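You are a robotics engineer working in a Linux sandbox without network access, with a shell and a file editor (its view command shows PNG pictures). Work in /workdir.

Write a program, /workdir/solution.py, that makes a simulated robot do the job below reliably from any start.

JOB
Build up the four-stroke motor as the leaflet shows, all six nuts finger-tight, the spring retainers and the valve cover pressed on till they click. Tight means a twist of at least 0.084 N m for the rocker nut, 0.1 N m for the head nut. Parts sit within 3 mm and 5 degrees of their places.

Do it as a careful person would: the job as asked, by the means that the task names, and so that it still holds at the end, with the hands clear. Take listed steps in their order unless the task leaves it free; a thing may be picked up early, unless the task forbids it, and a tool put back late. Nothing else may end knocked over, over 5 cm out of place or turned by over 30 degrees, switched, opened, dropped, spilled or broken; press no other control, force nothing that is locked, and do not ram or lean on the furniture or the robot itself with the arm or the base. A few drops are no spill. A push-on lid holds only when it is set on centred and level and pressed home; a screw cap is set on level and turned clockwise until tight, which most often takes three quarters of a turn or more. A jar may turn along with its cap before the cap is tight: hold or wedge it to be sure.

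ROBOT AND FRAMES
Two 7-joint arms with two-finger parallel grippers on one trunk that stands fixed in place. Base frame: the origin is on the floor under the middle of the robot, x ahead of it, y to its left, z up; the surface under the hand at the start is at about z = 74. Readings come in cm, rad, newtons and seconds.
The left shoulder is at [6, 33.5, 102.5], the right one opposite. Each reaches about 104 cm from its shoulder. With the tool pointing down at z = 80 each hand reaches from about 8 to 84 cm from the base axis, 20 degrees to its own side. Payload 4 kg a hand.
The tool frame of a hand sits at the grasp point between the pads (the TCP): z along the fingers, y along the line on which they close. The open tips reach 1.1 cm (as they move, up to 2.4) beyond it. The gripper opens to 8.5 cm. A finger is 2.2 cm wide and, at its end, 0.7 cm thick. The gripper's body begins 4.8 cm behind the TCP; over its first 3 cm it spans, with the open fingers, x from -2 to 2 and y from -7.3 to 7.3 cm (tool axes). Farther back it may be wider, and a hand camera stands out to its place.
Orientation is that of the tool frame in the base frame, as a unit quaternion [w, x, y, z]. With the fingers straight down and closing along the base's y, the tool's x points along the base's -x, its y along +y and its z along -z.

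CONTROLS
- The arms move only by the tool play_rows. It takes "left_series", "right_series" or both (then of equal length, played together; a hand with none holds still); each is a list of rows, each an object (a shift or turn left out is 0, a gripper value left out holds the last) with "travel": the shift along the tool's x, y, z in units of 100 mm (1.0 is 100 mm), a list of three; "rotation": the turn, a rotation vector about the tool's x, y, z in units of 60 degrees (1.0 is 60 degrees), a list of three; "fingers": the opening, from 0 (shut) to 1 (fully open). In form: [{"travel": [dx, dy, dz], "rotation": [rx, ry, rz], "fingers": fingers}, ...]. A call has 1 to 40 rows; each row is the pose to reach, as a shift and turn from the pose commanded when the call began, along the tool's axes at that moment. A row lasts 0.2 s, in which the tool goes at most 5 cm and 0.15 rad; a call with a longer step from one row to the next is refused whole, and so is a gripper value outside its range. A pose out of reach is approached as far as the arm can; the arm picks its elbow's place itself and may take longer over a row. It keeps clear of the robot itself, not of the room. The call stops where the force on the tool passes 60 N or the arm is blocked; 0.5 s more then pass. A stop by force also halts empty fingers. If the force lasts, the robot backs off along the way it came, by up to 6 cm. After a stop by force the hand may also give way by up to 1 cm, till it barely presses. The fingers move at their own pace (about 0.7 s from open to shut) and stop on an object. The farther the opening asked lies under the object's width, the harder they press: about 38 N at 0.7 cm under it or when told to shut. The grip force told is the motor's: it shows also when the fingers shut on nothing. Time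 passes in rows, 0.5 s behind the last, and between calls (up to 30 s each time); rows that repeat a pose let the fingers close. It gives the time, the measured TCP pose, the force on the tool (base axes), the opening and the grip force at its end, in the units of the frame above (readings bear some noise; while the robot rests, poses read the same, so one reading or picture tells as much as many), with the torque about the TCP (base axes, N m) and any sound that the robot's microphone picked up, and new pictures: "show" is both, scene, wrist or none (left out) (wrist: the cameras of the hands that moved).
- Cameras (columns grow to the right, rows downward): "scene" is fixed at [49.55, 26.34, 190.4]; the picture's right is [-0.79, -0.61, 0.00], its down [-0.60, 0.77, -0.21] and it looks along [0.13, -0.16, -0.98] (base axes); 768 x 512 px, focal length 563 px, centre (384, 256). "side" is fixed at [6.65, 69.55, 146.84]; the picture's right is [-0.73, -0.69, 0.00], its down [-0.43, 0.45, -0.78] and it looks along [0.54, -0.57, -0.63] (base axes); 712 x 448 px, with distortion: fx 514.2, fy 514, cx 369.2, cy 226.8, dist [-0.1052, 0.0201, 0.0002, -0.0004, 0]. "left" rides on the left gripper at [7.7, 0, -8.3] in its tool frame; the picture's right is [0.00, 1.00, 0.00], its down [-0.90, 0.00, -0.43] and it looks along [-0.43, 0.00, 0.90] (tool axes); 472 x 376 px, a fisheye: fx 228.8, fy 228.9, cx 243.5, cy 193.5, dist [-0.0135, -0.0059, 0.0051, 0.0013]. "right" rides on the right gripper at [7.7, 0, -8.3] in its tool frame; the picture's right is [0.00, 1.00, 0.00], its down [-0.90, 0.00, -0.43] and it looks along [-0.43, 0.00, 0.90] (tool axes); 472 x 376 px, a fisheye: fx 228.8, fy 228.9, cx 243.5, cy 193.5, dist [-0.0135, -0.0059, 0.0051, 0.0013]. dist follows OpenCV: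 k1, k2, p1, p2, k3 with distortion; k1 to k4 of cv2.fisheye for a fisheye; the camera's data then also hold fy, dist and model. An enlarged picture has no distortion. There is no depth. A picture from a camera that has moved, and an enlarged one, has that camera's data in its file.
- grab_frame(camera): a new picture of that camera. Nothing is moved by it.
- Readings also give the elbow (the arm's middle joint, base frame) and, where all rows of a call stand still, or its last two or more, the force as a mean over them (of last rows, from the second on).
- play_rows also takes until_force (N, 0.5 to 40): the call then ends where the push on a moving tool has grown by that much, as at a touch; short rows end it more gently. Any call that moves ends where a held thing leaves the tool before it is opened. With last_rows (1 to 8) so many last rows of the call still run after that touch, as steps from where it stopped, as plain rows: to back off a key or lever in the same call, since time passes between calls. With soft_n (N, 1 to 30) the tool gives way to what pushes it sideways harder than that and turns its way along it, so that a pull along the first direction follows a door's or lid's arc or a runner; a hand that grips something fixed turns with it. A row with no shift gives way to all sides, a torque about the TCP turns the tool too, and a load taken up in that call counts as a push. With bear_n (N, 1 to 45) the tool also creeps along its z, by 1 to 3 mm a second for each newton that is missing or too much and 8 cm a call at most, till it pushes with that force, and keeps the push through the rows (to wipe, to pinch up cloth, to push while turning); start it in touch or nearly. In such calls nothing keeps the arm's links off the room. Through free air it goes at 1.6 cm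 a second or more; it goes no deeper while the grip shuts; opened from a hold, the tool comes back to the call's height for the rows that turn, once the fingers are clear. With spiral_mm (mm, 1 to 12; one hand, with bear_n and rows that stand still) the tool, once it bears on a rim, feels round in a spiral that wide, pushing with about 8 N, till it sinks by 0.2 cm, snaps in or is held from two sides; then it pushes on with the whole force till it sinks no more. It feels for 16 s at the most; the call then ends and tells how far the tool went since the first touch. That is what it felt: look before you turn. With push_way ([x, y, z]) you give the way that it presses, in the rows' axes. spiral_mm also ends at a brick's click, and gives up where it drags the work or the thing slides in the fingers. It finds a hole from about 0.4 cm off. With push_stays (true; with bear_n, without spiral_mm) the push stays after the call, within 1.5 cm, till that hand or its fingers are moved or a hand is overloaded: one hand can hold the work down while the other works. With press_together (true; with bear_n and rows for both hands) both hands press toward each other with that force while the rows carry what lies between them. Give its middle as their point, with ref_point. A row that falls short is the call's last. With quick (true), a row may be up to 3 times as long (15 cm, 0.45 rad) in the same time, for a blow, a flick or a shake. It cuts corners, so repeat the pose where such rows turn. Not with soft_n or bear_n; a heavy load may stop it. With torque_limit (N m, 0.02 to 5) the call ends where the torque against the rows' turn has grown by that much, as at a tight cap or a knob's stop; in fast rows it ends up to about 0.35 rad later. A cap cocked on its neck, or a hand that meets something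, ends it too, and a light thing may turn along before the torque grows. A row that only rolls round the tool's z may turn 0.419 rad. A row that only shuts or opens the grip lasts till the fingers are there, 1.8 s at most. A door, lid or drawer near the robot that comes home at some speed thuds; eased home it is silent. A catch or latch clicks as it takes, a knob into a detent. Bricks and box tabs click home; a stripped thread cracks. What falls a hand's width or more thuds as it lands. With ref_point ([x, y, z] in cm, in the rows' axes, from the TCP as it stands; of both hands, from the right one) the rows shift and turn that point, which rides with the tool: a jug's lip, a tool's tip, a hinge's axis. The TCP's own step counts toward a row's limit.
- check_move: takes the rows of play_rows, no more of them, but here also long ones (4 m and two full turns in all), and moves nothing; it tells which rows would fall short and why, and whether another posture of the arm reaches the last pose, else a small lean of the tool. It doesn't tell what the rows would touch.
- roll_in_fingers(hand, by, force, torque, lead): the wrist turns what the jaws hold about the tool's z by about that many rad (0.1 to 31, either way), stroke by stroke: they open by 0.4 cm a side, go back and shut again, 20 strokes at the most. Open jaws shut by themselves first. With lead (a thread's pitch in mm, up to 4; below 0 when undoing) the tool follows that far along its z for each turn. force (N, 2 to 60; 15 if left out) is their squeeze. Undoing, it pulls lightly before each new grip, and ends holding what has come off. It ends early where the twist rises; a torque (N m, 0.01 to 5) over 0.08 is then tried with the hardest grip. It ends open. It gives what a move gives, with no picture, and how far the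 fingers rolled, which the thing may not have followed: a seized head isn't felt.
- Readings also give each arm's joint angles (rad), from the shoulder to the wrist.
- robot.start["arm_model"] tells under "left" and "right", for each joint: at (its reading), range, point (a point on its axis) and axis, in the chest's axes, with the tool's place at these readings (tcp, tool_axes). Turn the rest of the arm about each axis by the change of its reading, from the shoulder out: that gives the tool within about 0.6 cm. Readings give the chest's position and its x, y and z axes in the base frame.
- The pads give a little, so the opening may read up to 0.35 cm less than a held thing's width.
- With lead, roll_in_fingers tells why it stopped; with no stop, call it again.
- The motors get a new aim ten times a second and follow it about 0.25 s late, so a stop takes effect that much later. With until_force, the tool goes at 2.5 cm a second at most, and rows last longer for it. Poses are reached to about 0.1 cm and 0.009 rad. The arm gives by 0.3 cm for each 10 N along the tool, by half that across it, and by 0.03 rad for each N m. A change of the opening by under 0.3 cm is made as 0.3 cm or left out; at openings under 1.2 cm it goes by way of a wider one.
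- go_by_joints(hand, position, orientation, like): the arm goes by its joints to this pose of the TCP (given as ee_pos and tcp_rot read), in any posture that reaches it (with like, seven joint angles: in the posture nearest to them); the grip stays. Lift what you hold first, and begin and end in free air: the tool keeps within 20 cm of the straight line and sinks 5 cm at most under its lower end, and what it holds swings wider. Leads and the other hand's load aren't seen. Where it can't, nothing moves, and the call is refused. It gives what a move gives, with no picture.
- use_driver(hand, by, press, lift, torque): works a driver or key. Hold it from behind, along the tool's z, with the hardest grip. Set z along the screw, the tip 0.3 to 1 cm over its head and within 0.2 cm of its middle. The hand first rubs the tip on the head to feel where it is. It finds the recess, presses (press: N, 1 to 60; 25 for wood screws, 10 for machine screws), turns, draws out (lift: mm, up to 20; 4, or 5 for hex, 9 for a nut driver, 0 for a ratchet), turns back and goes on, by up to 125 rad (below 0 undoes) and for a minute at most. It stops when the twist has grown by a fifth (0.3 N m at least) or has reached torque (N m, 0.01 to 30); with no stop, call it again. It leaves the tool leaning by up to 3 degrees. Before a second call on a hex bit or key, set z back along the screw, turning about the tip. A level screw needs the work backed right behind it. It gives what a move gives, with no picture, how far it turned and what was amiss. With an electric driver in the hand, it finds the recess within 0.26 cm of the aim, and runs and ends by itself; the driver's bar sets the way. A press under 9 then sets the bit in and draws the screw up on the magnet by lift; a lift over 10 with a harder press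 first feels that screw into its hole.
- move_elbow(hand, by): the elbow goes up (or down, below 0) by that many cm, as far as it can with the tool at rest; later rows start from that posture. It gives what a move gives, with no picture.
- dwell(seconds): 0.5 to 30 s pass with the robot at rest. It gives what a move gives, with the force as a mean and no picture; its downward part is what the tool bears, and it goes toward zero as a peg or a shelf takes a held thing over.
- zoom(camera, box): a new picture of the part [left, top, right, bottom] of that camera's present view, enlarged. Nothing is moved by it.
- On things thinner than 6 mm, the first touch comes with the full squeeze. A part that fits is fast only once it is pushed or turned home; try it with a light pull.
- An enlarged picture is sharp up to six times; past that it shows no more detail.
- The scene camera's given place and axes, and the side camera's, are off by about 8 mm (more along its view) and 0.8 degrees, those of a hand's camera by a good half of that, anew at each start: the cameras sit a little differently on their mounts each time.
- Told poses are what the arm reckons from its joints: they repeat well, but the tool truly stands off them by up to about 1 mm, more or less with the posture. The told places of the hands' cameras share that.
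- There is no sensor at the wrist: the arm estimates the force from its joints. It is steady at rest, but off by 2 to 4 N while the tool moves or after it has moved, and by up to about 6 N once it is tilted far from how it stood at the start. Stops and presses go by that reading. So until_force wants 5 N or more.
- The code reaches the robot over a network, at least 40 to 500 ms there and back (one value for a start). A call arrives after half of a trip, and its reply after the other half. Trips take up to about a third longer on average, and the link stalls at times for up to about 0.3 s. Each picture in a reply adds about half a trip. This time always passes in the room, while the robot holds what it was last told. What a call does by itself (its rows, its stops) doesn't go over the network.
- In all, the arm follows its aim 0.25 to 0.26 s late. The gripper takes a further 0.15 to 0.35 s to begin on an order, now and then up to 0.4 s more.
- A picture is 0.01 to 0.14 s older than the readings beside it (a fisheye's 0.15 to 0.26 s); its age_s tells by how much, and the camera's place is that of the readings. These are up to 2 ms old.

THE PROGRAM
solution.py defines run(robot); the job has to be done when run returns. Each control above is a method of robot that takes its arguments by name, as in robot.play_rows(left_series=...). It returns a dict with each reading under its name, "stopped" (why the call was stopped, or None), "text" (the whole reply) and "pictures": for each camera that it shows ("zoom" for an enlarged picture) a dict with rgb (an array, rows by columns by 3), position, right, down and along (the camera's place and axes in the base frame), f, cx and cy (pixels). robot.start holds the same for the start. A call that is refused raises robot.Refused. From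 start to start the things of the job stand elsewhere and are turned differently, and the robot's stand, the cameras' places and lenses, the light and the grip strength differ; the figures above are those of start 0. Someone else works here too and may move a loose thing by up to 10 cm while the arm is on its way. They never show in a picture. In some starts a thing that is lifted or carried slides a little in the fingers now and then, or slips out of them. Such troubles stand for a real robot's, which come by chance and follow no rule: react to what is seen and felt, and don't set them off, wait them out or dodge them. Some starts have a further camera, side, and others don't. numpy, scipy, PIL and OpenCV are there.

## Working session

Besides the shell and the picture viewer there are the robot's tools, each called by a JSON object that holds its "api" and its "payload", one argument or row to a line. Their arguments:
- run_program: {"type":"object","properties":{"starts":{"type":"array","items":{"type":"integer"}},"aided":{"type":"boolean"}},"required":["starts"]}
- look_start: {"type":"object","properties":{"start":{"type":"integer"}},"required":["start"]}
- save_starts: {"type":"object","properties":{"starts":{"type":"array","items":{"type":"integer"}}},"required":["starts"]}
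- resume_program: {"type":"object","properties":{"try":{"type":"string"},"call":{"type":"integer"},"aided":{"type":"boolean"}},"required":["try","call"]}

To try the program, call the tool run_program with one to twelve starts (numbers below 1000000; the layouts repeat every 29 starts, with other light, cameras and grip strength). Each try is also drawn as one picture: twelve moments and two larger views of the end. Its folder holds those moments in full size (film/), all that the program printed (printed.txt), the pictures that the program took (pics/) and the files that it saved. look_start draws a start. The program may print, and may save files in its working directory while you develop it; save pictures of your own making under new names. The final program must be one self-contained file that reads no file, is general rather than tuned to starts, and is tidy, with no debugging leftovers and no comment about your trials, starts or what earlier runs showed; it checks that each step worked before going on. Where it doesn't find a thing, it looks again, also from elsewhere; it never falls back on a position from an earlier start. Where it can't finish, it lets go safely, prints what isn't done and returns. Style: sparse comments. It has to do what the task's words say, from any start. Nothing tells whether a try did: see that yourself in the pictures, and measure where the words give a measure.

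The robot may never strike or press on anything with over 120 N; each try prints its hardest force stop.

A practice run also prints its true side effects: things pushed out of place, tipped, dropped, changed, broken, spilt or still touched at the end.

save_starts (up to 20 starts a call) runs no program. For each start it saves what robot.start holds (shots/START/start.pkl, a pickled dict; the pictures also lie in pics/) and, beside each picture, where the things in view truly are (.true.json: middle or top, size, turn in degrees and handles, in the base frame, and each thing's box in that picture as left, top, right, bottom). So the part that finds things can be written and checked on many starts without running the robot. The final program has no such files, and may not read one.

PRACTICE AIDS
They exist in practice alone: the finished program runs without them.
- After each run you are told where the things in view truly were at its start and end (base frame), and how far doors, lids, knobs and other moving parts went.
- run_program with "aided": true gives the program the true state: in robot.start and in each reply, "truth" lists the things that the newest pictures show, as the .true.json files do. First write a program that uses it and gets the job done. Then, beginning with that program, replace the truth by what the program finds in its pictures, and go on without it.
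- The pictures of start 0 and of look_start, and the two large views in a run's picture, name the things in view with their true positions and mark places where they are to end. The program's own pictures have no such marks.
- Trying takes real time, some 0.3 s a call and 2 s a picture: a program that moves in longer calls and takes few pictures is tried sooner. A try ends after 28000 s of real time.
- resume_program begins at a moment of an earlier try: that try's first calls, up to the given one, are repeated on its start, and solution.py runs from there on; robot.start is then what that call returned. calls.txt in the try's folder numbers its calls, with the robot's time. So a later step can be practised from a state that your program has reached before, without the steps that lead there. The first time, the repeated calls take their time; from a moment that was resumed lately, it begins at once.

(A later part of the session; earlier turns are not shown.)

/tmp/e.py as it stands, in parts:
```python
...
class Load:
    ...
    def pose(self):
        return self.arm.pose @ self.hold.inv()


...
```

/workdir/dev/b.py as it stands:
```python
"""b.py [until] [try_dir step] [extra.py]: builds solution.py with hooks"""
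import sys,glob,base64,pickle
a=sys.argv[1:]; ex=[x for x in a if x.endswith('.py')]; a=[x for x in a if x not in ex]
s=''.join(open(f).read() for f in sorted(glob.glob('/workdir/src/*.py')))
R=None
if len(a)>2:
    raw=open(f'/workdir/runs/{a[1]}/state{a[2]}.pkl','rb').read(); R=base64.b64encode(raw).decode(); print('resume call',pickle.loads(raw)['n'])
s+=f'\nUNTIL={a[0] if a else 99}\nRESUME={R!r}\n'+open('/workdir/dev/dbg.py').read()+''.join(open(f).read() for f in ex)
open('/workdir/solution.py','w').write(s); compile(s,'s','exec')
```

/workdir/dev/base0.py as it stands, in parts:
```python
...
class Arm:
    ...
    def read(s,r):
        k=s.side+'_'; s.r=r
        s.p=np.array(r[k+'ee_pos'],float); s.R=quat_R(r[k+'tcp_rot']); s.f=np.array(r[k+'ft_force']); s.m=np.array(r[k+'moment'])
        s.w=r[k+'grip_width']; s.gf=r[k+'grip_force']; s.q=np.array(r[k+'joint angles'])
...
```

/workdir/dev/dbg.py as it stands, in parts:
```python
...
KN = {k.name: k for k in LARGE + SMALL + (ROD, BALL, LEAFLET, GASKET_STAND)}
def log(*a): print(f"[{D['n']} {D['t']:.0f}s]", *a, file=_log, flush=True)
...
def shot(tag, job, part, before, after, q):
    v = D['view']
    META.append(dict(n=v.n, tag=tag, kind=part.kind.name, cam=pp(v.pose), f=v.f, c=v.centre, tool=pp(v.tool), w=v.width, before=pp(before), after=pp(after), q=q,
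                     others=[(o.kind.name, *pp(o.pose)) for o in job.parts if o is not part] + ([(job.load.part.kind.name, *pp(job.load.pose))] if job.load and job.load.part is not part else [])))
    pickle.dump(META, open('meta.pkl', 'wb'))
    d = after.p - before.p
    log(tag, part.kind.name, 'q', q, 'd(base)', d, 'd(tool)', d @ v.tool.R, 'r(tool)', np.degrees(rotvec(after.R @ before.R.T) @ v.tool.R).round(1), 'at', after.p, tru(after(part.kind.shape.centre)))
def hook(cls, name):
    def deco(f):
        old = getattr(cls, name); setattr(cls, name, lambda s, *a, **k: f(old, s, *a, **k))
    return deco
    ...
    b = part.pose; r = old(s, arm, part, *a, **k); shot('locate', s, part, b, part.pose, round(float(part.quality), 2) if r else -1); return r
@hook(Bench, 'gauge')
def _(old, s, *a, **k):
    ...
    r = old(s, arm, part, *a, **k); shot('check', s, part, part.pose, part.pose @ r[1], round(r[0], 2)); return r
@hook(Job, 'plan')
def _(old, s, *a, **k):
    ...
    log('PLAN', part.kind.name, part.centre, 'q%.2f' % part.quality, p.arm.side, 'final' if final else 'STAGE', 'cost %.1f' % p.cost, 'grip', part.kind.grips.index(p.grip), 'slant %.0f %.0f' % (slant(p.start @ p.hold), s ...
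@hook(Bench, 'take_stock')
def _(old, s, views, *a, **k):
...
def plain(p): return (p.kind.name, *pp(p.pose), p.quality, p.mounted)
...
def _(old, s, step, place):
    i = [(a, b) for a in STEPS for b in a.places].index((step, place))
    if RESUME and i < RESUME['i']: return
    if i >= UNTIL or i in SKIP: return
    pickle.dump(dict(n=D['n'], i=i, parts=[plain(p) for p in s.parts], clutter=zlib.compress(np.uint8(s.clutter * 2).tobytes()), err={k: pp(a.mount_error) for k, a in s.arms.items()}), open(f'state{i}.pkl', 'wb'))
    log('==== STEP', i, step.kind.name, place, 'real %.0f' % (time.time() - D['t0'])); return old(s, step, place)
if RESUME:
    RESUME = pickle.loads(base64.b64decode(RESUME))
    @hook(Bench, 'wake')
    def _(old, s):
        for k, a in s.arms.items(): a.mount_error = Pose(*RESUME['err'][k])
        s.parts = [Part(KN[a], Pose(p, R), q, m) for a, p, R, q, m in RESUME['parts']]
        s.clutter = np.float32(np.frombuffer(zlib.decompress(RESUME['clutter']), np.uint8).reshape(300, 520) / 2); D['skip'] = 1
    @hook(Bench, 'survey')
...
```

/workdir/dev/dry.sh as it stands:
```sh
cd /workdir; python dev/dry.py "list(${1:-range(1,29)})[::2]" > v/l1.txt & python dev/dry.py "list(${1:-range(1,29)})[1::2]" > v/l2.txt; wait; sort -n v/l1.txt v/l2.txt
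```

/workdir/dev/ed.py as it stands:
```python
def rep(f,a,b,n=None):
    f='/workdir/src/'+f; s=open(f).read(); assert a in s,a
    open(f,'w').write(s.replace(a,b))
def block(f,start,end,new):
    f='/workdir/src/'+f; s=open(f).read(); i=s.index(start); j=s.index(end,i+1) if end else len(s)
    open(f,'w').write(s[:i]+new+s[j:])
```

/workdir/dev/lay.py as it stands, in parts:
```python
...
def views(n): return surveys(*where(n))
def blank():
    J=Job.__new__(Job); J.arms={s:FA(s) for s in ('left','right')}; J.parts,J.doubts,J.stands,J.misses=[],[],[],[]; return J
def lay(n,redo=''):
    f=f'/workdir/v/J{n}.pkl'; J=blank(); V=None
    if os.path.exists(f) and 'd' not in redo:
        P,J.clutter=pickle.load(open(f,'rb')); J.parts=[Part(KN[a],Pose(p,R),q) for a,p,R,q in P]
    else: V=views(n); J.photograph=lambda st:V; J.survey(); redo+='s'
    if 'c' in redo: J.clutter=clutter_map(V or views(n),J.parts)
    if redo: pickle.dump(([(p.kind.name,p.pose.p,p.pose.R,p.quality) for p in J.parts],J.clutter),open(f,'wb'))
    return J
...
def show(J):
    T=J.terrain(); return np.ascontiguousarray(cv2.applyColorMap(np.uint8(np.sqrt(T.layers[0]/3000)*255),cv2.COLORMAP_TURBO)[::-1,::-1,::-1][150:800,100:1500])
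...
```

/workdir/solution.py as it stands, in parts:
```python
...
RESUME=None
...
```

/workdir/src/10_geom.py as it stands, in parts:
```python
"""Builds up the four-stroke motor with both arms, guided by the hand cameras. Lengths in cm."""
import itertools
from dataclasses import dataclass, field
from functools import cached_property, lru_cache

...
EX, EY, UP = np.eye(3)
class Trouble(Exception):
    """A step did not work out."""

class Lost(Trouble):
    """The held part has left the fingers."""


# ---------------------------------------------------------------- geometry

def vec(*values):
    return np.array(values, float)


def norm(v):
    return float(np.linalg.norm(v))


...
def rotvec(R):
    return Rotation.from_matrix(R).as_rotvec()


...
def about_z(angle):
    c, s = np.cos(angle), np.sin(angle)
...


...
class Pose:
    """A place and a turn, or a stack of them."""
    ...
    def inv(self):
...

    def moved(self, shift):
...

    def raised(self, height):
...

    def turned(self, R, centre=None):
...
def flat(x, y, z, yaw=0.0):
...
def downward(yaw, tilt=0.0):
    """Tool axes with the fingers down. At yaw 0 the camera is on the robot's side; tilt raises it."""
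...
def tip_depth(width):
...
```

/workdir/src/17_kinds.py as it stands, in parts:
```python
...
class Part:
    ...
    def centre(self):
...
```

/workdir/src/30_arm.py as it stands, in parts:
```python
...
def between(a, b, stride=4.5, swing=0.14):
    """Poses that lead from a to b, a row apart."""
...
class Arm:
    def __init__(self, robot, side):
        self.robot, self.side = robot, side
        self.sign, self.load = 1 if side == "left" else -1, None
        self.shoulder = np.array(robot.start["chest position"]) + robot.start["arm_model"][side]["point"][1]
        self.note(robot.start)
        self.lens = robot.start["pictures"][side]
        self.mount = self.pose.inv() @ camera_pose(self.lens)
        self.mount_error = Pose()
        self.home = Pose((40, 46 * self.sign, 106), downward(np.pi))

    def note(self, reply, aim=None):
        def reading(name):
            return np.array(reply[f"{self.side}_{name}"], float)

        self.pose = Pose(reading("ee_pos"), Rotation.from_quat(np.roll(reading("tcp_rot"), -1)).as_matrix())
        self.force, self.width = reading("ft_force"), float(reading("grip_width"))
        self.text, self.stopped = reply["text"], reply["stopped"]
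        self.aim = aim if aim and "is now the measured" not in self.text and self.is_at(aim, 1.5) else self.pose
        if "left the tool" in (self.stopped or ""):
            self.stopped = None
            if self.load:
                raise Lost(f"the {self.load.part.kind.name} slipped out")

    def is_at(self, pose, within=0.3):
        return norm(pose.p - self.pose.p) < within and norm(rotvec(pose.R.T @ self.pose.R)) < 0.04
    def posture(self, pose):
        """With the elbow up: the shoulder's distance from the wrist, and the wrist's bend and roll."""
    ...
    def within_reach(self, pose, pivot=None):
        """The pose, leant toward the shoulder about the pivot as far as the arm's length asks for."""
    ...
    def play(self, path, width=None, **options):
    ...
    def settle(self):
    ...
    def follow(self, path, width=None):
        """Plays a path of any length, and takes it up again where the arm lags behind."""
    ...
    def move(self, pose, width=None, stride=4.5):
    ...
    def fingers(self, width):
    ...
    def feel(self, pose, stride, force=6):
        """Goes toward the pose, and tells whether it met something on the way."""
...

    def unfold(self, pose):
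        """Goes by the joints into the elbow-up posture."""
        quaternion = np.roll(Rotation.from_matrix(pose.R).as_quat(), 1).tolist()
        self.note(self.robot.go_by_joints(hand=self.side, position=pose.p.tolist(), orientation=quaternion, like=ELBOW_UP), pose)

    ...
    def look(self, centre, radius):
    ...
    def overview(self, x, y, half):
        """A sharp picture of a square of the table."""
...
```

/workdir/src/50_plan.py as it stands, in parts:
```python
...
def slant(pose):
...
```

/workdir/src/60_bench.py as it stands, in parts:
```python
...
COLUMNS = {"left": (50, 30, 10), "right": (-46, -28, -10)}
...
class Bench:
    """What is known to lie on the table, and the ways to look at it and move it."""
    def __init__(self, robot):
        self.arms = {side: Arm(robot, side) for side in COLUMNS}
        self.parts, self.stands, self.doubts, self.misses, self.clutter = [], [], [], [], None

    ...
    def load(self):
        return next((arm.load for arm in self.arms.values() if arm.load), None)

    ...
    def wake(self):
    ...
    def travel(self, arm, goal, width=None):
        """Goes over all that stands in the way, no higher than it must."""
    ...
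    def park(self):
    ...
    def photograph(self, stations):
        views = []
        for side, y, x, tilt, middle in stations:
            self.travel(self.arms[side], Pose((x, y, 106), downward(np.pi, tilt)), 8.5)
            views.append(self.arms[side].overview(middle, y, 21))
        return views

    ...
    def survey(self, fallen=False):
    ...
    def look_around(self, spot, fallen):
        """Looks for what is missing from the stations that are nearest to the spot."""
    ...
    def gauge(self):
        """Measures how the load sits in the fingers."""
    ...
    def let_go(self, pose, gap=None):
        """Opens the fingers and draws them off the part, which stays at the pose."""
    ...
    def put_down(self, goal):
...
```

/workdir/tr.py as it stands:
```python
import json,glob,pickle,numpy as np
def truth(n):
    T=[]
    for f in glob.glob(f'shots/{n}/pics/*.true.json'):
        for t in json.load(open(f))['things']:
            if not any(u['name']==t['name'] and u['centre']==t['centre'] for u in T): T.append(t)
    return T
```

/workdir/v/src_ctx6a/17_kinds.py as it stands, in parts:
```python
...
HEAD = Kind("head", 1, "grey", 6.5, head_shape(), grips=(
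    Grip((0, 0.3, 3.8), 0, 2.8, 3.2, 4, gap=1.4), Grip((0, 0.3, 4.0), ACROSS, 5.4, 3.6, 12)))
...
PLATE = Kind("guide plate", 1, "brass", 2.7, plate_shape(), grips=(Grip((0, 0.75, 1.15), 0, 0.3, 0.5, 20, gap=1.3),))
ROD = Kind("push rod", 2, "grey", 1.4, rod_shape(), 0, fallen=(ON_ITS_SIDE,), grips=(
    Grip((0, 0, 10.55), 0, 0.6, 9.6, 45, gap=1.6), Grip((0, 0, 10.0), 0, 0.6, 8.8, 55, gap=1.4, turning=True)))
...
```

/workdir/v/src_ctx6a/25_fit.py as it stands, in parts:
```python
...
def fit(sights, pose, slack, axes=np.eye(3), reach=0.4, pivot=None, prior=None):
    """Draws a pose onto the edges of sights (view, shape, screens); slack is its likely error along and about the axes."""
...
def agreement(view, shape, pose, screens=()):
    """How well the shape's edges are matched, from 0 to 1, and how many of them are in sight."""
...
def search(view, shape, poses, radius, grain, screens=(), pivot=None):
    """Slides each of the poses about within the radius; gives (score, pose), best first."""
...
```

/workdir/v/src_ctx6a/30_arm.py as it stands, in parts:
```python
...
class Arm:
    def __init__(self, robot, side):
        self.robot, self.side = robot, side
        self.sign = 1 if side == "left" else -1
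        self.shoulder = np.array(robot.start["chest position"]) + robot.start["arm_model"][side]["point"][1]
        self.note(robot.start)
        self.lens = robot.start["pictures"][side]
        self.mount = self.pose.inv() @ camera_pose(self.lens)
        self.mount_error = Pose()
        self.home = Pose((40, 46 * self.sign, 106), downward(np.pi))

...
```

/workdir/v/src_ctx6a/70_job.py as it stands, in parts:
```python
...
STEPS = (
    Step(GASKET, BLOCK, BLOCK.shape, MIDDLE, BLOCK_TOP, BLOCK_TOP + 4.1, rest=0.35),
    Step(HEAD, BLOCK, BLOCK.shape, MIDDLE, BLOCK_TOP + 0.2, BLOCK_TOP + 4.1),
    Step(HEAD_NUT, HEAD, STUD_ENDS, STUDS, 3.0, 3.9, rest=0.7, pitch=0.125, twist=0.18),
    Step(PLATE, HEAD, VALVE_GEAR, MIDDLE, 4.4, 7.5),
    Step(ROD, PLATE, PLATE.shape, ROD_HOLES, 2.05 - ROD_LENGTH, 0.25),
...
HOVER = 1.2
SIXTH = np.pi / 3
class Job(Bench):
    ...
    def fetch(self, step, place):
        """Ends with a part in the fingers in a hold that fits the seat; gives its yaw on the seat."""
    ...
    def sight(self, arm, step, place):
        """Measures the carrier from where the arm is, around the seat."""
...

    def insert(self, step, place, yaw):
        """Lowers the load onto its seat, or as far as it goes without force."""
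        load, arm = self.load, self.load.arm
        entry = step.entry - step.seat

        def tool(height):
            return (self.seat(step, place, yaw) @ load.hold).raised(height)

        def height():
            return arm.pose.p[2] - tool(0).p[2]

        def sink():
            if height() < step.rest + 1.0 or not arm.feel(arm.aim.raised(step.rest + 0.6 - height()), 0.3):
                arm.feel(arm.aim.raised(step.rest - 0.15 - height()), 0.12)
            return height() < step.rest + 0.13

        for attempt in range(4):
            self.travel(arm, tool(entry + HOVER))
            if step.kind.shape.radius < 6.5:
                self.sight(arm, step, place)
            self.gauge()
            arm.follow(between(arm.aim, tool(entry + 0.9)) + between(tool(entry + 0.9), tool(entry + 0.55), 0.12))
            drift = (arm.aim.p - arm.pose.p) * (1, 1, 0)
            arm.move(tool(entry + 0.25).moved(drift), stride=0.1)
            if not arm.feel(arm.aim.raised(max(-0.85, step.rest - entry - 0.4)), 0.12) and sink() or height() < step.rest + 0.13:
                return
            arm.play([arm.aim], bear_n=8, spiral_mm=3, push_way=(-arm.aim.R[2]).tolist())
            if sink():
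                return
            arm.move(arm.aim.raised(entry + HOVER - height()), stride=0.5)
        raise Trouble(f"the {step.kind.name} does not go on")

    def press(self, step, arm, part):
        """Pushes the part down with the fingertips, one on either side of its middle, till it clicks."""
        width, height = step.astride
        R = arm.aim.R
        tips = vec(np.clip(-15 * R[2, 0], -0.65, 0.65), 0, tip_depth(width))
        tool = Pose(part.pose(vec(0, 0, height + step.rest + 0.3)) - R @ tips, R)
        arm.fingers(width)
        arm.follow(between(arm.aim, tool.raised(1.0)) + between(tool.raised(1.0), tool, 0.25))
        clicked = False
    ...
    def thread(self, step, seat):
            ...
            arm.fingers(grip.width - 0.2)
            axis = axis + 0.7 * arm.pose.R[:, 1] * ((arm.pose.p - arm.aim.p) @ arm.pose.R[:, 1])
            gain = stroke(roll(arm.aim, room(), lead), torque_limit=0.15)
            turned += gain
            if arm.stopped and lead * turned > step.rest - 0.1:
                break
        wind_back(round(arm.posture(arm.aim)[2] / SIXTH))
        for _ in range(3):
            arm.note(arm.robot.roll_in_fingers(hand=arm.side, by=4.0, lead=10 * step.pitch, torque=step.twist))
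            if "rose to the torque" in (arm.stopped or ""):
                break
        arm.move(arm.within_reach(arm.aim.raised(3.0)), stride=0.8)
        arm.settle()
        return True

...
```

```bash
cd /workdir; (timeout 560 bash dev/dry.sh > v/dry.txt 2>&1 &) ; python - <<'EOF'
import sys; sys.path.insert(0,'dev')
from lay import *
J=lay(1)
for p in J.parts: print(p.kind.name,p.centre.round(1),round(np.degrees(p.pose.yaw)))
im=show(J); Image.fromarray(im).save('v/a.png')
EOF
```

```text
ball [ 88.9 -25.7  84.3] 0
leaflet [91.8 10.6 87. ] 0
leaflet [ 91.9 -71.   87. ] 0
block [67.  -3.  80.6] -90
head [43.6  5.8 77.7] -85
gasket [72.5 15.7 75.7] -89
cover [74.3 29.4 77.6] -2
guide plate [60.9 14.5 74.9] 4
peg stand [ 73.9 -50.5  75.5] 0
rod holder [ 68.3 -24.   75.8] 104
spring [ 76.5 -27.9  75.2] 0
spring [ 57.  -33.4  75.2] 0
retainer [75.  -1.3 74.4] 0
rocker [ 78.  -10.4  74.6] 163
retainer [61.9  7.5 74.4] 0
rocker [ 64.1 -15.4  74.6] 109
head nut [ 53.5 -26.8  74.8] 11
head nut [ 50.1 -38.1  74.8] 20
head nut [75.2  5.6 74.8] 58
head nut [ 77.1 -22.3  74.8] 10
rocker nut [ 70.7 -44.3  74.7] 102
rocker nut [54.9  5.4 74.6] -117
push rod [ 68.9 -26.3  80.2] 104
push rod [ 67.7 -21.8  80.1] 104
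```

View /workdir/v/a.png

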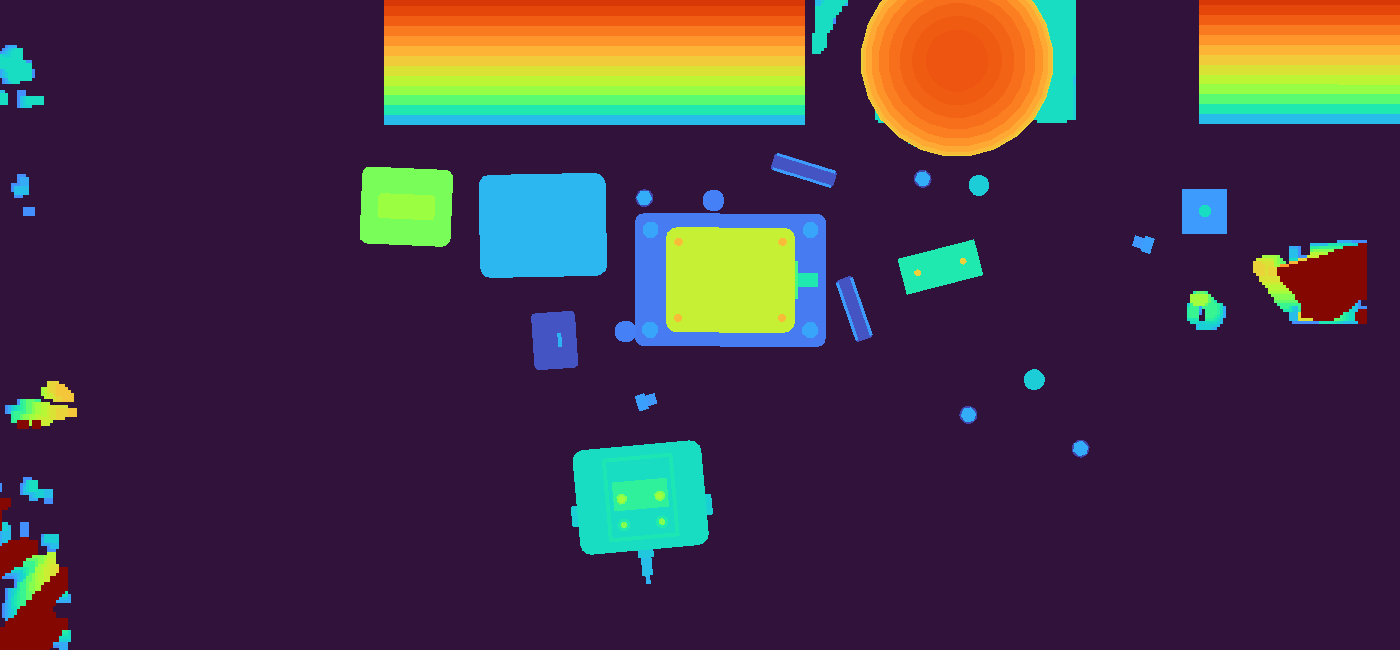

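```bash
cd /workdir; sleep 500; cat v/l1.txt v/l2.txt | sort -n | sed 's/head nut/HN/g; s/rocker nut/RN/g; s/retainer/ret/g; s/guide plate/plate/g'
```

```text
1 ret(62,7)l SH c10 r8.5 g0 s0/0; RAKE ret(75,-1) None; |; HN(50,-38)r SH c1 r0.0 g0 s4/4; HN(75,6)l SH c5 r1.0 g0 s16/16; HN(77,-22)r SH c7 r2.2 g0 s25/25; plate(61,15)l SH c1 r0.0 g0 s0/0; spring(76,-28)r SH c6 r0.0 g0 s25/25; RAKE ret(75,-1) None; rocker(78,-10)r SH c7 r2.2 g0 s20/20; RAKE ret(75,-1) None; rocker(64,-15)r SH c4 r1.0 g1 s15/15; RAKE ret(75,-1) None; FAIL there is no way to take the ret [[75.0, -1.0]]; RN(71,-44)r SH c1 r0.0 g1 s0/0; RN(55,5)r SH c1 r0.0 g2 s0/0; 47s
3 ret(75,2)l SH c16 r12.5 g0 s7/4; HN(70,2)r SH c5 r1.0 g0 s9/9; ret(58,8)l SH c5 r1.0 g0 s0/0; |; HN(64,23)l SH c5 r1.0 g0 s20/20; push rod(72,-16)l c9 r0.0 g0 s25/25; push rod(72,-21)r c9 r0.0 g0 s25/25; RN(83,-28)r SH c4 r1.8 g1 s12/10; 20s
5 ret(49,3)r SH c2 r0.0 g0 s0/0; HN(71,-4)r SH c5 r1.0 g0 s4/4; |; spring(64,-9)r SH c4 r1.0 g0 s16/16; rocker(64,-29)r SH c1 r0.0 g1 s0/0; 18s
7 plate(52,15)r SH c2 r0.0 g0 s12/12; RN(70,14)l SH c6 r2.3 g2 s8/5; spring(72,4)l SH c3 r1.0 g0 s6/6; |; RN(46,-9)r SH c1 r0.0 g1 s0/0; 16s
9 ret(69,-7)r SH c7 r2.5 g0 s0/0; rocker(71,-1)r SH c7 r5.0 g0 s13/4; HN(73,6)l SH c1 r0.0 g0 s2/2; RN(71,11)l SH c6 r3.7 g1 s5/5; |; spring(53,10)r SH c4 r1.0 g0 s16/16; 21s
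11 |; HN(68,-20)r SH c1 r0.0 g0 s0/0; HN(64,6)r SH c5 r1.0 g0 s20/20; HN(59,10)r SH c6 r2.2 g0 s21/20; push rod(78,-18)r c11 r0.0 g0 s30/30; push rod(78,-13)r c11 r0.0 g0 s30/30; rocker(56,19)r SH c5 r0.0 g1 s25/25; 34s
13 ret(52,2)l SH c4 r1.0 g0 s0/0; ret(71,6)l SH c3 r1.0 g0 s0/0; |; RN(65,-17)r SH c1 r0.0 g2 s0/0; RN(46,0)l SH c1 r0.0 g1 s0/0; RN(74,11)l SH c5 r2.8 g1 s12/10; 18s
15 RAKE RN(74,2) None; RN(71,22)l SH c7 r4.2 g1 s6/0; |; push rod(72,-18)r c9 r0.0 g0 s25/25; push rod(72,-13)r c8 r0.0 g0 s20/20; spring(70,-24)r SH c1 r0.0 g0 s0/0; ret(64,-21)r SH c2 r0.0 g0 s0/0; RAKE RN(74,2) None; FAIL there is no way to take the RN [[74.0, 2.0]]; 35s
```

```bash
cd /workdir; ps aux | grep dry | head; cat v/dry.txt | cut -c1-200 | tail -30; cat v/l2.txt | cut -c1-100
```

```text
agent    28915  0.0  0.0   4320  2648 ?        S    21:00   0:00 grep dry
  File "/workdir/dev/dry.py", line 13, in rake
    s=choose_rake(J.arms.values(),J.terrain(part),part)
  File "/workdir/src/50_plan.py", line 155, in choose_rake
    return arms[costs[:, i].argmin()], tools.pick(i), (length + 0.35) * way
           ~~~~^^^^^^^^^^^^^^^^^^^^^^
TypeError: 'dict_values' object is not subscriptable
Traceback (most recent call last):
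  File "/workdir/dev/dry.py", line 26, in <module>
    for n in eval(sys.argv[1]): print(n,'; '.join(dry(lay(n))),flush=True)
                                                  ~~~^^^^^^^^
  File "/workdir/dev/dry.py", line 19, in dry
    if step.kind is HEAD: J.clear_around_block(); out.append('|')
                          ~~~~~~~~~~~~~~~~~~~~^^
  File "/workdir/src/70_job.py", line 101, in clear_around_block
    self.rake(part)
    ~~~~~~~~~^^^^^^
  File "/workdir/dev/dry.py", line 13, in rake
    s=choose_rake(J.arms.values(),J.terrain(part),part)
  File "/workdir/src/50_plan.py", line 155, in choose_rake
    return arms[costs[:, i].argmin()], tools.pick(i), (length + 0.35) * way
           ~~~~^^^^^^^^^^^^^^^^^^^^^^
TypeError: 'dict_values' object is not subscriptable
1 retainer(62,7)l SH c10 r8.5 g0 s0/0; RAKE retainer(75,-1) None; |; head nut(50,-38)r SH c1 r0.0 g0 s4/4; head nut(75,6)l SH c5 r1.0 g0 s16/16; head nut(77,-22)r SH c7 r2.2 g0 s25/25; guide plate(61,
3 retainer(75,2)l SH c16 r12.5 g0 s7/4; head nut(70,2)r SH c5 r1.0 g0 s9/9; retainer(58,8)l SH c5 r1.0 g0 s0/0; |; head nut(64,23)l SH c5 r1.0 g0 s20/20; push rod(72,-16)l c9 r0.0 g0 s25/25; push rod(
5 retainer(49,3)r SH c2 r0.0 g0 s0/0; head nut(71,-4)r SH c5 r1.0 g0 s4/4; |; spring(64,-9)r SH c4 r1.0 g0 s16/16; rocker(64,-29)r SH c1 r0.0 g1 s0/0; 18s
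7 guide plate(52,15)r SH c2 r0.0 g0 s12/12; rocker nut(70,14)l SH c6 r2.3 g2 s8/5; spring(72,4)l SH c3 r1.0 g0 s6/6; |; rocker nut(46,-9)r SH c1 r0.0 g1 s0/0; 16s
9 retainer(69,-7)r SH c7 r2.5 g0 s0/0; rocker(71,-1)r SH c7 r5.0 g0 s13/4; head nut(73,6)l SH c1 r0.0 g0 s2/2; rocker nut(71,11)l SH c6 r3.7 g1 s5/5; |; spring(53,10)r SH c4 r1.0 g0 s16/16; 21s
11 |; head nut(68,-20)r SH c1 r0.0 g0 s0/0; head nut(64,6)r SH c5 r1.0 g0 s20/20; head nut(59,10)r SH c6 r2.2 g0 s21/20; push rod(78,-18)r c11 r0.0 g0 s30/30; push rod(78,-13)r c11 r0.0 g0 s30/30; roc
13 retainer(52,2)l SH c4 r1.0 g0 s0/0; retainer(71,6)l SH c3 r1.0 g0 s0/0; |; rocker nut(65,-17)r SH c1 r0.0 g2 s0/0; rocker nut(46,0)l SH c1 r0.0 g1 s0/0; rocker nut(74,11)l SH c5 r2.8 g1 s12/10; 18s
15 RAKE rocker nut(74,2) None; rocker nut(71,22)l SH c7 r4.2 g1 s6/0; |; push rod(72,-18)r c9 r0.0 g0 s25/25; push rod(72,-13)r c8 r0.0 g0 s20/20; spring(70,-24)r SH c1 r0.0 g0 s0/0; retainer(64,-21)r
```

```bash
cd /workdir; cat > /tmp/e.py <<'EOF'
import sys; sys.path.insert(0,'/workdir/dev')
from ed import *
import re
for f in ('60_bench.py','70_job.py'):
    p='/workdir/src/'+f; s=open(p).read()
    s=s.replace('self.arms.values()','self.arms').replace('self.arms = {side: Arm(robot, side) for side in COLUMNS}','self.arms = [Arm(robot, side) for side in COLUMNS]')
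    open(p,'w').write(s)
rep('60_bench.py','''            self.travel(self.arms[side], Pose((x, y, 106), downward(np.pi, tilt)), 8.5)
            views.append(self.arms[side].overview(middle, y, 21))''','''            arm = next(arm for arm in self.arms if arm.side == side)
            self.travel(arm, Pose((x, y, 106), downward(np.pi, tilt)), 8.5)
            views.append(arm.overview(middle, y, 21))''')
rep('30_arm.py','''        self.sign, self.load = 1 if side == "left" else -1, None
''','''        self.sign = 1 if side == "left" else -1
        self.load, self.dropped, self.clicks = None, None, 0
''')
rep('30_arm.py','''            if self.load:
                raise Lost(f"the {self.load.part.kind.name} slipped out")
''','''            if self.load:
                self.dropped, self.load = self.load, None
                raise Trouble(f"the {self.dropped.part.kind.name} slipped out")
''')
rep('30_arm.py','''        if "left the tool" in''','''        self.clicks += bool(re.search("heard:.*(snap|click)", self.text))
        if "left the tool" in''')
rep('10_geom.py','import itertools\n','import itertools\nimport re\n')
rep('10_geom.py','''class Lost(Trouble):
    """The held part has left the fingers."""


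''','')
block('70_job.py','    def insert(',None,'''    def insert(self, step, place, yaw):
        """Lowers the load onto its seat, or as far as it goes without force."""
        load, arm = self.load, self.load.arm
        entry = step.entry - step.seat

        def tool(height):
            seat = self.seat(step, place, yaw).raised(height)
            return arm.within_reach(seat @ load.hold, seat.p)

        def height():
            return load.pose.p[2] - self.seat(step, place).p[2]

        def sink():
            if height() < step.rest + 1.0 or not arm.feel(arm.aim.raised(step.rest + 0.6 - height()), 0.3):
                arm.feel(arm.aim.raised(step.rest - 0.15 - height()), 0.12)
            return height() < step.rest + 0.13

        for nudge in (0, 0, 0.2, -0.2, 0.4, -0.4) if step.kind is ROD else (0, 0, 0):
            self.travel(arm, tool(entry + HOVER))
            if step.kind.shape.radius < 6.5:
                self.sight(arm, step, place)
            self.gauge()
            arm.follow(between(arm.aim, tool(entry + 0.9)) + between(tool(entry + 0.9), tool(entry + 0.55), 0.12))
            drift = (arm.aim.p - arm.pose.p) * (1, 1, 0) + nudge * np.cross(UP, arm.aim.R[:, 1])
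            arm.move(tool(entry + 0.25).moved(drift), stride=0.1)
            if not arm.feel(arm.aim.raised(max(-0.85, step.rest - entry - 0.4)), 0.12) and sink() or height() < step.rest + 0.13:
                return
            if step.kind is not ROD or height() < entry - 0.5:
                arm.play([arm.aim], bear_n=8, spiral_mm=3, push_way=(-arm.aim.R[2]).tolist())
                if sink():
                    return
            arm.move(arm.aim.raised(entry + HOVER - height()), stride=0.5)
        raise Trouble(f"the {step.kind.name} does not go on")

    def press(self, step, arm, part):
        """Pushes the part down with the fingertips, one on either side of its middle, till it clicks."""
        width, height = step.astride
        R = arm.aim.R
        tips = vec(np.clip(-15 * R[2, 0], -0.65, 0.65), 0, tip_depth(width))
        tool = Pose(part.pose(vec(0, 0, height + step.rest + 0.3)) - R @ tips, R)
        arm.fingers(width)
        arm.follow(between(arm.aim, tool.raised(1.0)) + between(tool.raised(1.0), tool, 0.25))
        for force in (step.push, step.push + 7, step.push + 14):
            if not arm.clicks:
                arm.play([arm.aim] * 12, bear_n=force, push_way=(-arm.aim.R[2]).tolist())
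        arm.move(arm.within_reach(arm.aim.raised(3.0)), stride=1.0)
        arm.settle()
        return arm.clicks > 0

    def start_nut(self, step):
        """Turns the held nut as far as the wrist goes; gives how far it went down, or None if it can still be lifted off."""
        arm, axis, sunk = self.load.arm, self.load.pose.p, 0.0
        lead = step.pitch / (2 * np.pi)
        arm.move(arm.aim.raised(-0.08))
        for _ in range(3):
            angles = np.arange(0.125, min(arm.roll_left(), 5), 0.125)
            if len(angles) > 3:
                sunk += lead * arm.twist([arm.within_reach(arm.aim.turned(about_z(-a), axis).raised(-lead * a), axis + UP) for a in angles], 0.2)
        return sunk if arm.feel(arm.aim.raised(0.5), 0.12) else None

    def tighten(self, step, arm, axis, sunk):
        """Runs the nut down its stud, stroke by stroke; tells whether it ends tight. Axis: the middle of its seat."""
        grip, lead = step.kind.grips[0], step.pitch / (2 * np.pi)

        def roll(pose, by, sink):
            n = int(abs(by) / 0.4) + 1
            return [pose @ flat(0, 0, sink * by * i / n, by * i / n) for i in range(n + 1)]

        def wind_back(sixths):
            tips = axis + (max(0, step.rest - sunk) + grip.floor + 0.05) * UP
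            upright = arm.within_reach(Pose(tips + tip_depth(grip.width) * UP, downward(arm.aim.yaw + np.pi)), tips + 0.4 * UP)
            arm.fingers(grip.width + 0.7)
            arm.follow(between(arm.aim, upright)[:-1] + roll(upright, -SIXTH * sixths, 0))

        for _ in range(20):
            wind_back(int((5.25 - arm.roll_left()) / SIXTH) + 0.5 * (arm.width > grip.width + 0.1))
            arm.fingers(grip.width - 0.2)
            axis = axis + 0.7 * arm.pose.R[:, 1] * ((arm.pose.p - arm.aim.p) @ arm.pose.R[:, 1])
            sunk += lead * arm.twist(roll(arm.aim, arm.roll_left(), lead), 0.15)
            if arm.stopped and sunk > step.rest - 0.1 or sunk > step.rest + 0.25:
                break
        wind_back(round(arm.posture(arm.aim)[2] / SIXTH))
        firm = 0
        for _ in range(12):
            reply = arm.robot.roll_in_fingers(hand=arm.side, by=4.0, lead=10 * step.pitch, torque=step.twist)
            arm.note(reply)
            firm = firm + 1 if "rose to the torque" in (arm.stopped or "") and reply["fingers rolled"] < 0.5 else 0
            if firm == 2 or "hold nothing" in (arm.stopped or ""):
                break
        arm.move(arm.within_reach(arm.aim.raised(3.0)), stride=0.8)
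        arm.settle()
        return firm == 2

    def check(self, arm, part):
        """Tells whether the part is seen on its seat."""
        shape = part.kind.shape
        view = arm.look(part.centre if part.kind is not ROD else part.pose(10 * UP), min(shape.radius, 3.0 if part.kind is ROD else 99) + 1.5)
        screens = self.screens(view, part)
        guesses = [part.pose @ flat(0, 0, z, yaw) for z in (0, 0.3, 0.6) for yaw in (np.arange(4) * SIXTH / 4 if part.kind.period == SIXTH else [0])]
        fits = [fit([(view, shape, screens)], pose, vec(0.08, 0.08, 0.2, 0.01, 0.01, 0.1), reach=0.25) for pose in guesses]
        quality, pose = max(((agreement(view, shape, pose, screens)[0], pose) for pose in fits), key=lambda item: item[0])
        return quality, part.pose.inv() @ pose

    def attempt(self, step, place):
        yaw = self.fetch(step, place)
        part, arm = self.load.part, self.load.arm
        arm.clicks = 0
        for _ in range(3):
            self.insert(step, place, yaw)
            sunk = self.start_nut(step) if step.pitch else 0.0
            if sunk is not None:
                break
        else:
            raise Trouble(f"the {part.kind.name} does not take the thread")
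        seat, part.mounted = self.seat(step, place, yaw), True
        if step.pitch:
            axis = vec(*self.load.pose.p[:2], seat.p[2])
            part.pose, arm.load = seat, None
            self.parts.append(part)
            fast = self.tighten(step, arm, axis, sunk)
        else:
            self.let_go(seat, 0.6)
            fast = not step.push or self.press(step, arm, part)
        _, offset = self.check(arm, part)
        if part.kind in (HEAD, PLATE):
            part.pose = part.pose @ flat(*offset.p[:2], 0, offset.yaw)
        return fast

    def recover(self):
        """Frees the hands after a mishap, and looks for what has gone astray."""
        for arm in self.arms:
            arm.settle()
            if arm.load:
                self.put_down(arm.load.part.pose)
            elif not arm.is_at(arm.home, 2):
                arm.fingers(min(8.5, arm.width + 0.6))
                arm.move(arm.within_reach(arm.aim.raised(3.0)), stride=0.6)
        for arm in self.arms:
            if arm.dropped:
                spot, arm.dropped = arm.dropped.pose.p, None
                return self.look_around(spot, fallen=True)
        self.survey(fallen=True)

    def persist(self, action, *arguments):
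        for attempt in range(5):
            try:
                if attempt:
                    self.recover()
                return action(*arguments)
            except (Trouble, self.arms[0].robot.Refused) as trouble:
                reason = str(trouble)
        raise Trouble(reason)

    def mount(self, step, place):
        if step.kind is HEAD:
            self.persist(self.clear_around_block)
        if not self.persist(self.attempt, step, place):
            raise Trouble(f"the {step.kind.name} is not fast")


def run(robot):
    job = Job(robot)
    job.wake()
    job.survey()
    for step in STEPS:
        for place in step.places:
            job.mount(step, place)
    job.park()
''')
rep('30_arm.py','''    def unfold(''','''    def roll_left(self):
        """How much farther the wrist can turn clockwise."""
        return 2.6 - self.posture(self.aim)[2]

    def twist(self, path, torque):
        """Turns along the path till the torque has grown by that much; gives the angle that it made."""
        yaws = np.unwrap([pose.yaw for pose in [self.aim] + path])
        self.play(path, torque_limit=torque)
        return yaws[0] - yaws[1 + np.argmin([norm(rotvec(pose.R.T @ self.pose.R)) for pose in path])]

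    def unfold(''')

p='/workdir/dev/dbg.py'; s=open(p).read()
i=s.index("@hook(Job, 'plan')"); j=s.index("@hook(Bench, 'take_stock')")
s=s[:i]+'''@hook(Bench, 'take')
def _(old, s, part, p):
    log('TAKE', part.kind.name, part.centre, 'q%.2f' % part.quality, p.arm.side, 'final' if p.is_final else 'SHIFT' if p.is_rough else 'UP', 'cost %.1f risk %.1f' % (p.cost, p.risk), 'grip', part.kind.grips.index(p.grip), 'slant %.0f %.0f' % (slant(p.start @ p.grasp), slant(p.goal @ p.hold)), 'forced %.0f' % np.degrees(norm(rotvec(p.grasp.R @ p.hold.R.T))), 'roll %.1f %.1f' % (p.arm.posture(p.start @ p.grasp)[2], p.arm.posture(p.goal @ p.hold)[2]))
    r = old(s, part, p)
    if not r: log('NOT TAKEN')
    return r
@hook(Bench, 'rake')
def _(old, s, part):
    log('RAKE', part.kind.name, part.centre); r = old(s, part); log('RAKED', r); return r
@hook(Job, 'insert')
def _(old, s, step, place, yaw):
    old(s, step, place, yaw); l = s.load; h, b = l.hold, l.pose; q = _gauge(s); shot('bottom', s, l.part, b, l.pose, round(q, 2)); log('   seat err', l.pose.p - s.seat(step, place).raised(step.rest).p); l.hold = h
@hook(Job, 'press')
def _(old, s, *a):
    r = old(s, *a); log('PRESSED', r); return r
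@hook(Job, 'tighten')
def _(old, s, *a):
    r = old(s, *a); log('TIGHT', r); return r
@hook(Job, 'start_nut')
def _(old, s, *a):
    r = old(s, *a); log('STARTED', r); return r
@hook(Job, 'recover')
def _(old, s, *a):
    log('RECOVER'); return old(s, *a)
@hook(Job, 'attempt')
def _(old, s, *a):
    try: return old(s, *a)
    except Exception as e:
        log('TROUBLE', repr(e), [f.name for f in traceback.extract_tb(e.__traceback__) if f.name not in ('_', '<lambda>')]); print('TROUBLE', D['n'], str(e)[:60]); raise
'''+s[j:]
s=s.replace("@hook(Bench, 'gauge')","_gauge = Bench.gauge\n@hook(Bench, 'gauge')")
s=s.replace("s.arms.items()","((a.side, a) for a in s.arms)").replace("clutter=zlib","stands=[plain(p) for p in s.stands], clutter=zlib")
s=s.replace("        s.clutter = np.float32(","        s.stands = [Part(KN[a], Pose(p, R), q, m) for a, p, R, q, m in RESUME.get('stands', [])]\n        s.clutter = np.float32(")
s=s.replace("'real %.0f' % (time.time() - D['t0'])); return old(s, step, place)","""'real %.0f' % (time.time() - D['t0']))
    try: return old(s, step, place)
    except Exception as e:
        log('STEP FAILED', traceback.format_exc()); print('FAILED', i, repr(e)[:70])
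        if i < 2 or s.load: raise""")
open(p,'w').write(s)
EOF
python /tmp/e.py; sed -i "s/J.arms={s:FA(s) for s in ('left','right')}/J.arms=[FA(s) for s in ('left','right')]/" dev/lay.py; sed -i 's/J.arms.values()/J.arms/' dev/dry.py; python dev/b.py; grep -n "fingers rolled" -r runs/026_start12/*.txt | head -2 | cut -c1-300; time bash dev/dry.sh "[2,17,4,19,6,21,8,23,10,25,12,27,14,16,18,20,22,24,26,28]" | sed 's/head nut/HN/g; s/rocker nut/RN/g; s/retainer/ret/g; s/guide plate/plate/g'
```

```text
runs/026_start12/log.txt:153:[487 916s]    . l 0 {'hand': 'left', 'by': 4.0, 'lead': 1.0, 'torque': 0.15}  [62.08  8.86 93.74] e  F [ 0.2 -1.8  0.6] M-0.09 w 2.11 0.0 q7 -0.2 fingers rolled: 0.035 | strokes: 2 | stopped: the twist at the wrist rose to the torque asked for
runs/026_start12/log.txt:253:[584 1153s]    . l 0 {'hand': 'left', 'by': 4.0, 'lead': 1.0, 'torque': 0.15}  [61.99  5.01 93.68] e  F [-0.4 -0.9  0.8] M-0.15 w 2.0 0.0 q7 1.6 fingers rolled: 1.885 | strokes: 3 | stopped: the twist at the wrist rose to the torque asked for
2 plate(77,9)l SH c4 r2.5 g0 s6/6; |; RAKE ret(83,-34) ([-10.3, -4.8, 0.0], 15); RN(57,-1)l SH c3 r1.0 g2 s15/15; RN(64,-9)r SH c6 r2.3 g2 s12/10; 26s
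4 rocker(71,6)l SH c5 r2.5 g0 s12/12; spring(71,13)l SH c3 r1.8 g0 s12/0; |; HN(90,-22)r SH c7 r1.0 g0 s25/25; push rod(73,-4)l c11 r1.0 g0 s20/20; rocker(51,13)r SH c4 r1.0 g1 s15/15; RN(58,-13)r SH c1 r0.0 g1 s0/0; RN(66,5)l SH c4 r2.2 g2 s10/10; 23s
6 RAKE ret(76,-9) ([-3.1, 1.1, 0.0], 28); |; HN(74,-2)r SH c6 r3.3 g0 s11/9; spring(52,6)r SH c3 r0.0 g0 s20/20; ret(74,-8)r SH c8 r5.0 g0 s6/2; rocker(50,-2)l SH c3 r0.0 g1 s15/15; RN(57,-16)r SH c1 r0.0 g2 s0/0; 36s
8 |; HN(77,-2)r SH c3 r0.0 g0 s12/12; HN(52,8)r SH c5 r1.0 g0 s20/20; spring(71,-18)r SH c5 r1.0 g0 s20/20; RN(75,2)l SH c3 r1.0 g1 s10/10; 32s
10 ret(53,12)r SH c3 r0.3 g0 s2/2; |; HN(52,6)l SH c4 r0.0 g0 s20/20; push rod(73,-22)r c7 r0.0 g0 s20/20; push rod(74,-17)r c8 r1.0 g0 s16/16; spring(70,-5)r SH c3 r0.0 g0 s16/16; ret(74,3)l SH c6 r4.0 g0 s6/0; RN(61,-8)r SH c1 r0.0 g1 s0/0; RN(46,0)r UP c17 r1.0 g1 s45/45; 36s
12 |; HN(53,-1)l c3 r2.5 g0 s2/2; spring(70,13)l c7 r2.5 g0 s16/16; 17s
14 RAKE ret(76,3) None; |; push rod(76,-33)r c8 r0.0 g0 s20/20; RAKE ret(85,-33) ([-8.5, -4.0, 0.0], 26); ret(77,-37)r SH c4 r1.0 g0 s4/4; RAKE ret(76,3) None; RN(71,18)l SH c4 r0.3 g2 s10/10; RAKE ret(76,3) None; FAIL there is no way to take the ret [[76.0, 3.0]]; RN(70,-21)r SH c1 r0.0 g2 s5/5; 34s
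16 spring(78,6)l SH c4 r1.0 g0 s12/12; ret(75,20)l SH c7 r2.5 g0 s0/0; ret(67,1)r SH c4 r1.0 g0 s4/4; RAKE RN(75,15) None; |; HN(73,-8)r SH c3 r0.0 g0 s16/16; push rod(77,-22)r c10 r0.0 g0 s30/30; push rod(77,-18)r c9 r0.0 g0 s25/25; spring(73,-30)r SH c1 r0.0 g0 s2/2; rocker(69,-17)r SH c1 r0.0 g0 s0/0; RN(42,-19)l SH c1 r0.0 g2 s0/0; RAKE RN(75,15) None; FAIL there is no way to take the RN [[75.0, 15.0]]; 37s
17 HN(77,7)l SH c7 r2.8 g0 s23/20; RAKE ret(73,4) ([-3.4, 0.0, 0.0], 35); HN(72,13)l SH c4 r2.2 g0 s0/0; |; spring(68,-26)r SH c1 r0.0 g0 s0/0; rocker(86,-22)r SH c6 r3.0 g0 s17/16; RN(65,-4)r SH c1 r0.0 g2 s0/0; 24s
18 |; HN(63,-11)r c4 r2.5 g0 s6/6; HN(53,1)l SH c6 r1.0 g0 s25/25; HN(60,-9)r SH c5 r1.0 g0 s20/20; 27s
19 |; push rod(77,-22)r c10 r0.0 g0 s30/30; push rod(76,-18)r c9 r0.0 g0 s25/25; spring(74,-6)r SH c2 r0.0 g0 s12/12; ret(60,-18)r SH c2 r0.0 g0 s0/0; RN(59,-28)r SH c1 r0.0 g1 s0/0; 15s
20 rocker(53,-4)r SH c5 r1.0 g1 s20/20; |; HN(72,8)l SH c4 r2.2 g0 s6/0; plate(50,5)r SH c1 r0.0 g0 s9/9; rocker(75,-7)r SH c5 r2.6 g0 s9/9; RN(67,-23)r SH c1 r0.3 g2 s0/0; RN(84,-40)r SH c6 r2.2 g2 s20/20; 26s
21 |; HN(50,20)r SH c2 r0.0 g0 s9/9; HN(80,5)l SH c10 r5.0 g0 s24/4; push rod(72,-17)r c9 r0.0 g0 s25/25; push rod(73,-13)r c9 r0.3 g0 s20/20; RN(78,-23)r SH c3 r0.3 g2 s10/10; RN(64,6)l SH c7 r3.5 g2 s12/10; 30s
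22 HN(70,1)r SH c8 r4.4 g0 s12/2; |; push rod(72,-30)r c9 r3.5 g0 s4/4; RN(43,-4)r SH c1 r0.0 g2 s0/0; RN(69,8)l SH c3 r1.0 g2 s10/10; 17s
23 ret(57,12)l SH c4 r1.0 g0 s0/0; |; HN(90,8)r SH c18 r4.8 g0 s43/40; spring(71,6)r SH c4 r0.0 g0 s16/16; ret(61,-20)r SH c2 r0.0 g0 s0/0; RN(65,1)l SH c1 r0.0 g2 s0/0; 22s
24 ret(54,6)r SH c3 r1.0 g0 s4/4; |; HN(61,5)l SH c3 r1.0 g0 s12/12; push rod(70,-15)l c8 r0.0 g0 s20/20; push rod(70,-20)r c8 r0.0 g0 s20/20; spring(76,-26)r SH c1 r0.0 g0 s4/4; RN(46,16)r SH c1 r0.3 g1 s5/5; 19s
25 ret(49,10)l SH c2 r0.0 g0 s0/0; HN(72,4)l SH c3 r1.2 g0 s7/4; |; RN(63,-27)r SH c1 r0.0 g1 s0/0; 13s
26 HN(78,13)l SH c4 r2.2 g0 s6/6; ret(75,25)l SH c9 r5.0 g0 s6/0; RN(77,19)l SH c4 r2.4 g2 s5/5; |; push rod(77,-20)r c11 r0.0 g0 s30/30; push rod(78,-15)r c11 r0.0 g0 s30/30; rocker(76,-2)r SH c5 r1.0 g1 s20/20; 14s
27 HN(73,0)l SH c2 r0.0 g0 s6/6; ret(54,2)r SH c11 r8.5 g0 s2/2; |; spring(66,-4)r SH c3 r0.0 g0 s16/16; RAKE ret(82,-32) ([-9.3, 0.8, 0.0], 20); rocker(81,0)l SH c8 r3.8 g0 s21/20; RN(52,-16)r SH c1 r0.0 g2 s0/0; 24s
28 rocker(74,-10)r SH c3 r1.0 g0 s4/4; HN(78,4)l SH c7 r4.6 g0 s11/9; RN(77,-1)r SH c12 r7.7 g2 s23/15; |; HN(77,-15)r SH c7 r2.2 g0 s25/25; plate(50,41)l c8 r0.0 g0 s6/6; RAKE ret(84,-41) ([-10.3, 4.8, 0.0], 21); 25s
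real	4m22.639s
user	7m54.226s
sys	0m7.940s
```

```bash
cd /workdir; cat > /tmp/e.py <<'EOF'
import sys; sys.path.insert(0,'/workdir/dev')
from ed import *
rep('70_job.py','''            reply = arm.robot.roll_in_fingers(hand=arm.side, by=4.0, lead=10 * step.pitch, torque=step.twist)
            arm.note(reply)
            firm = firm + 1 if "rose to the torque" in (arm.stopped or "") and reply["fingers rolled"] < 0.5 else 0
''','''            arm.note(arm.robot.roll_in_fingers(hand=arm.side, by=4.0, lead=10 * step.pitch, torque=step.twist))
            rolled = float(re.search(r"fingers rolled: (\\S+)", arm.text)[1])
            firm = firm + 1 if "rose to the torque" in (arm.stopped or "") and rolled < 0.5 else 0
''')
EOF
python /tmp/e.py; cat > dev/strip.py <<'EOF'

@hook(Job, 'tighten')
def _(old, s, step, *a):
    D['nut'] = D.get('nut', 0) + 1; keep = step.twist; k = int(abs(s.arms[0].robot.start['left_ee_pos'][0]) * 100) % 4
    if D['nut'] in (4, 6): step.twist = (.2, .26, .34, .45)[k]
    try: return old(s, step, *a)
    finally: step.twist = keep
EOF
python dev/b.py 99 dev/strip.py; cp -r src v/src_ctx7a
```

```text
(no output)
```

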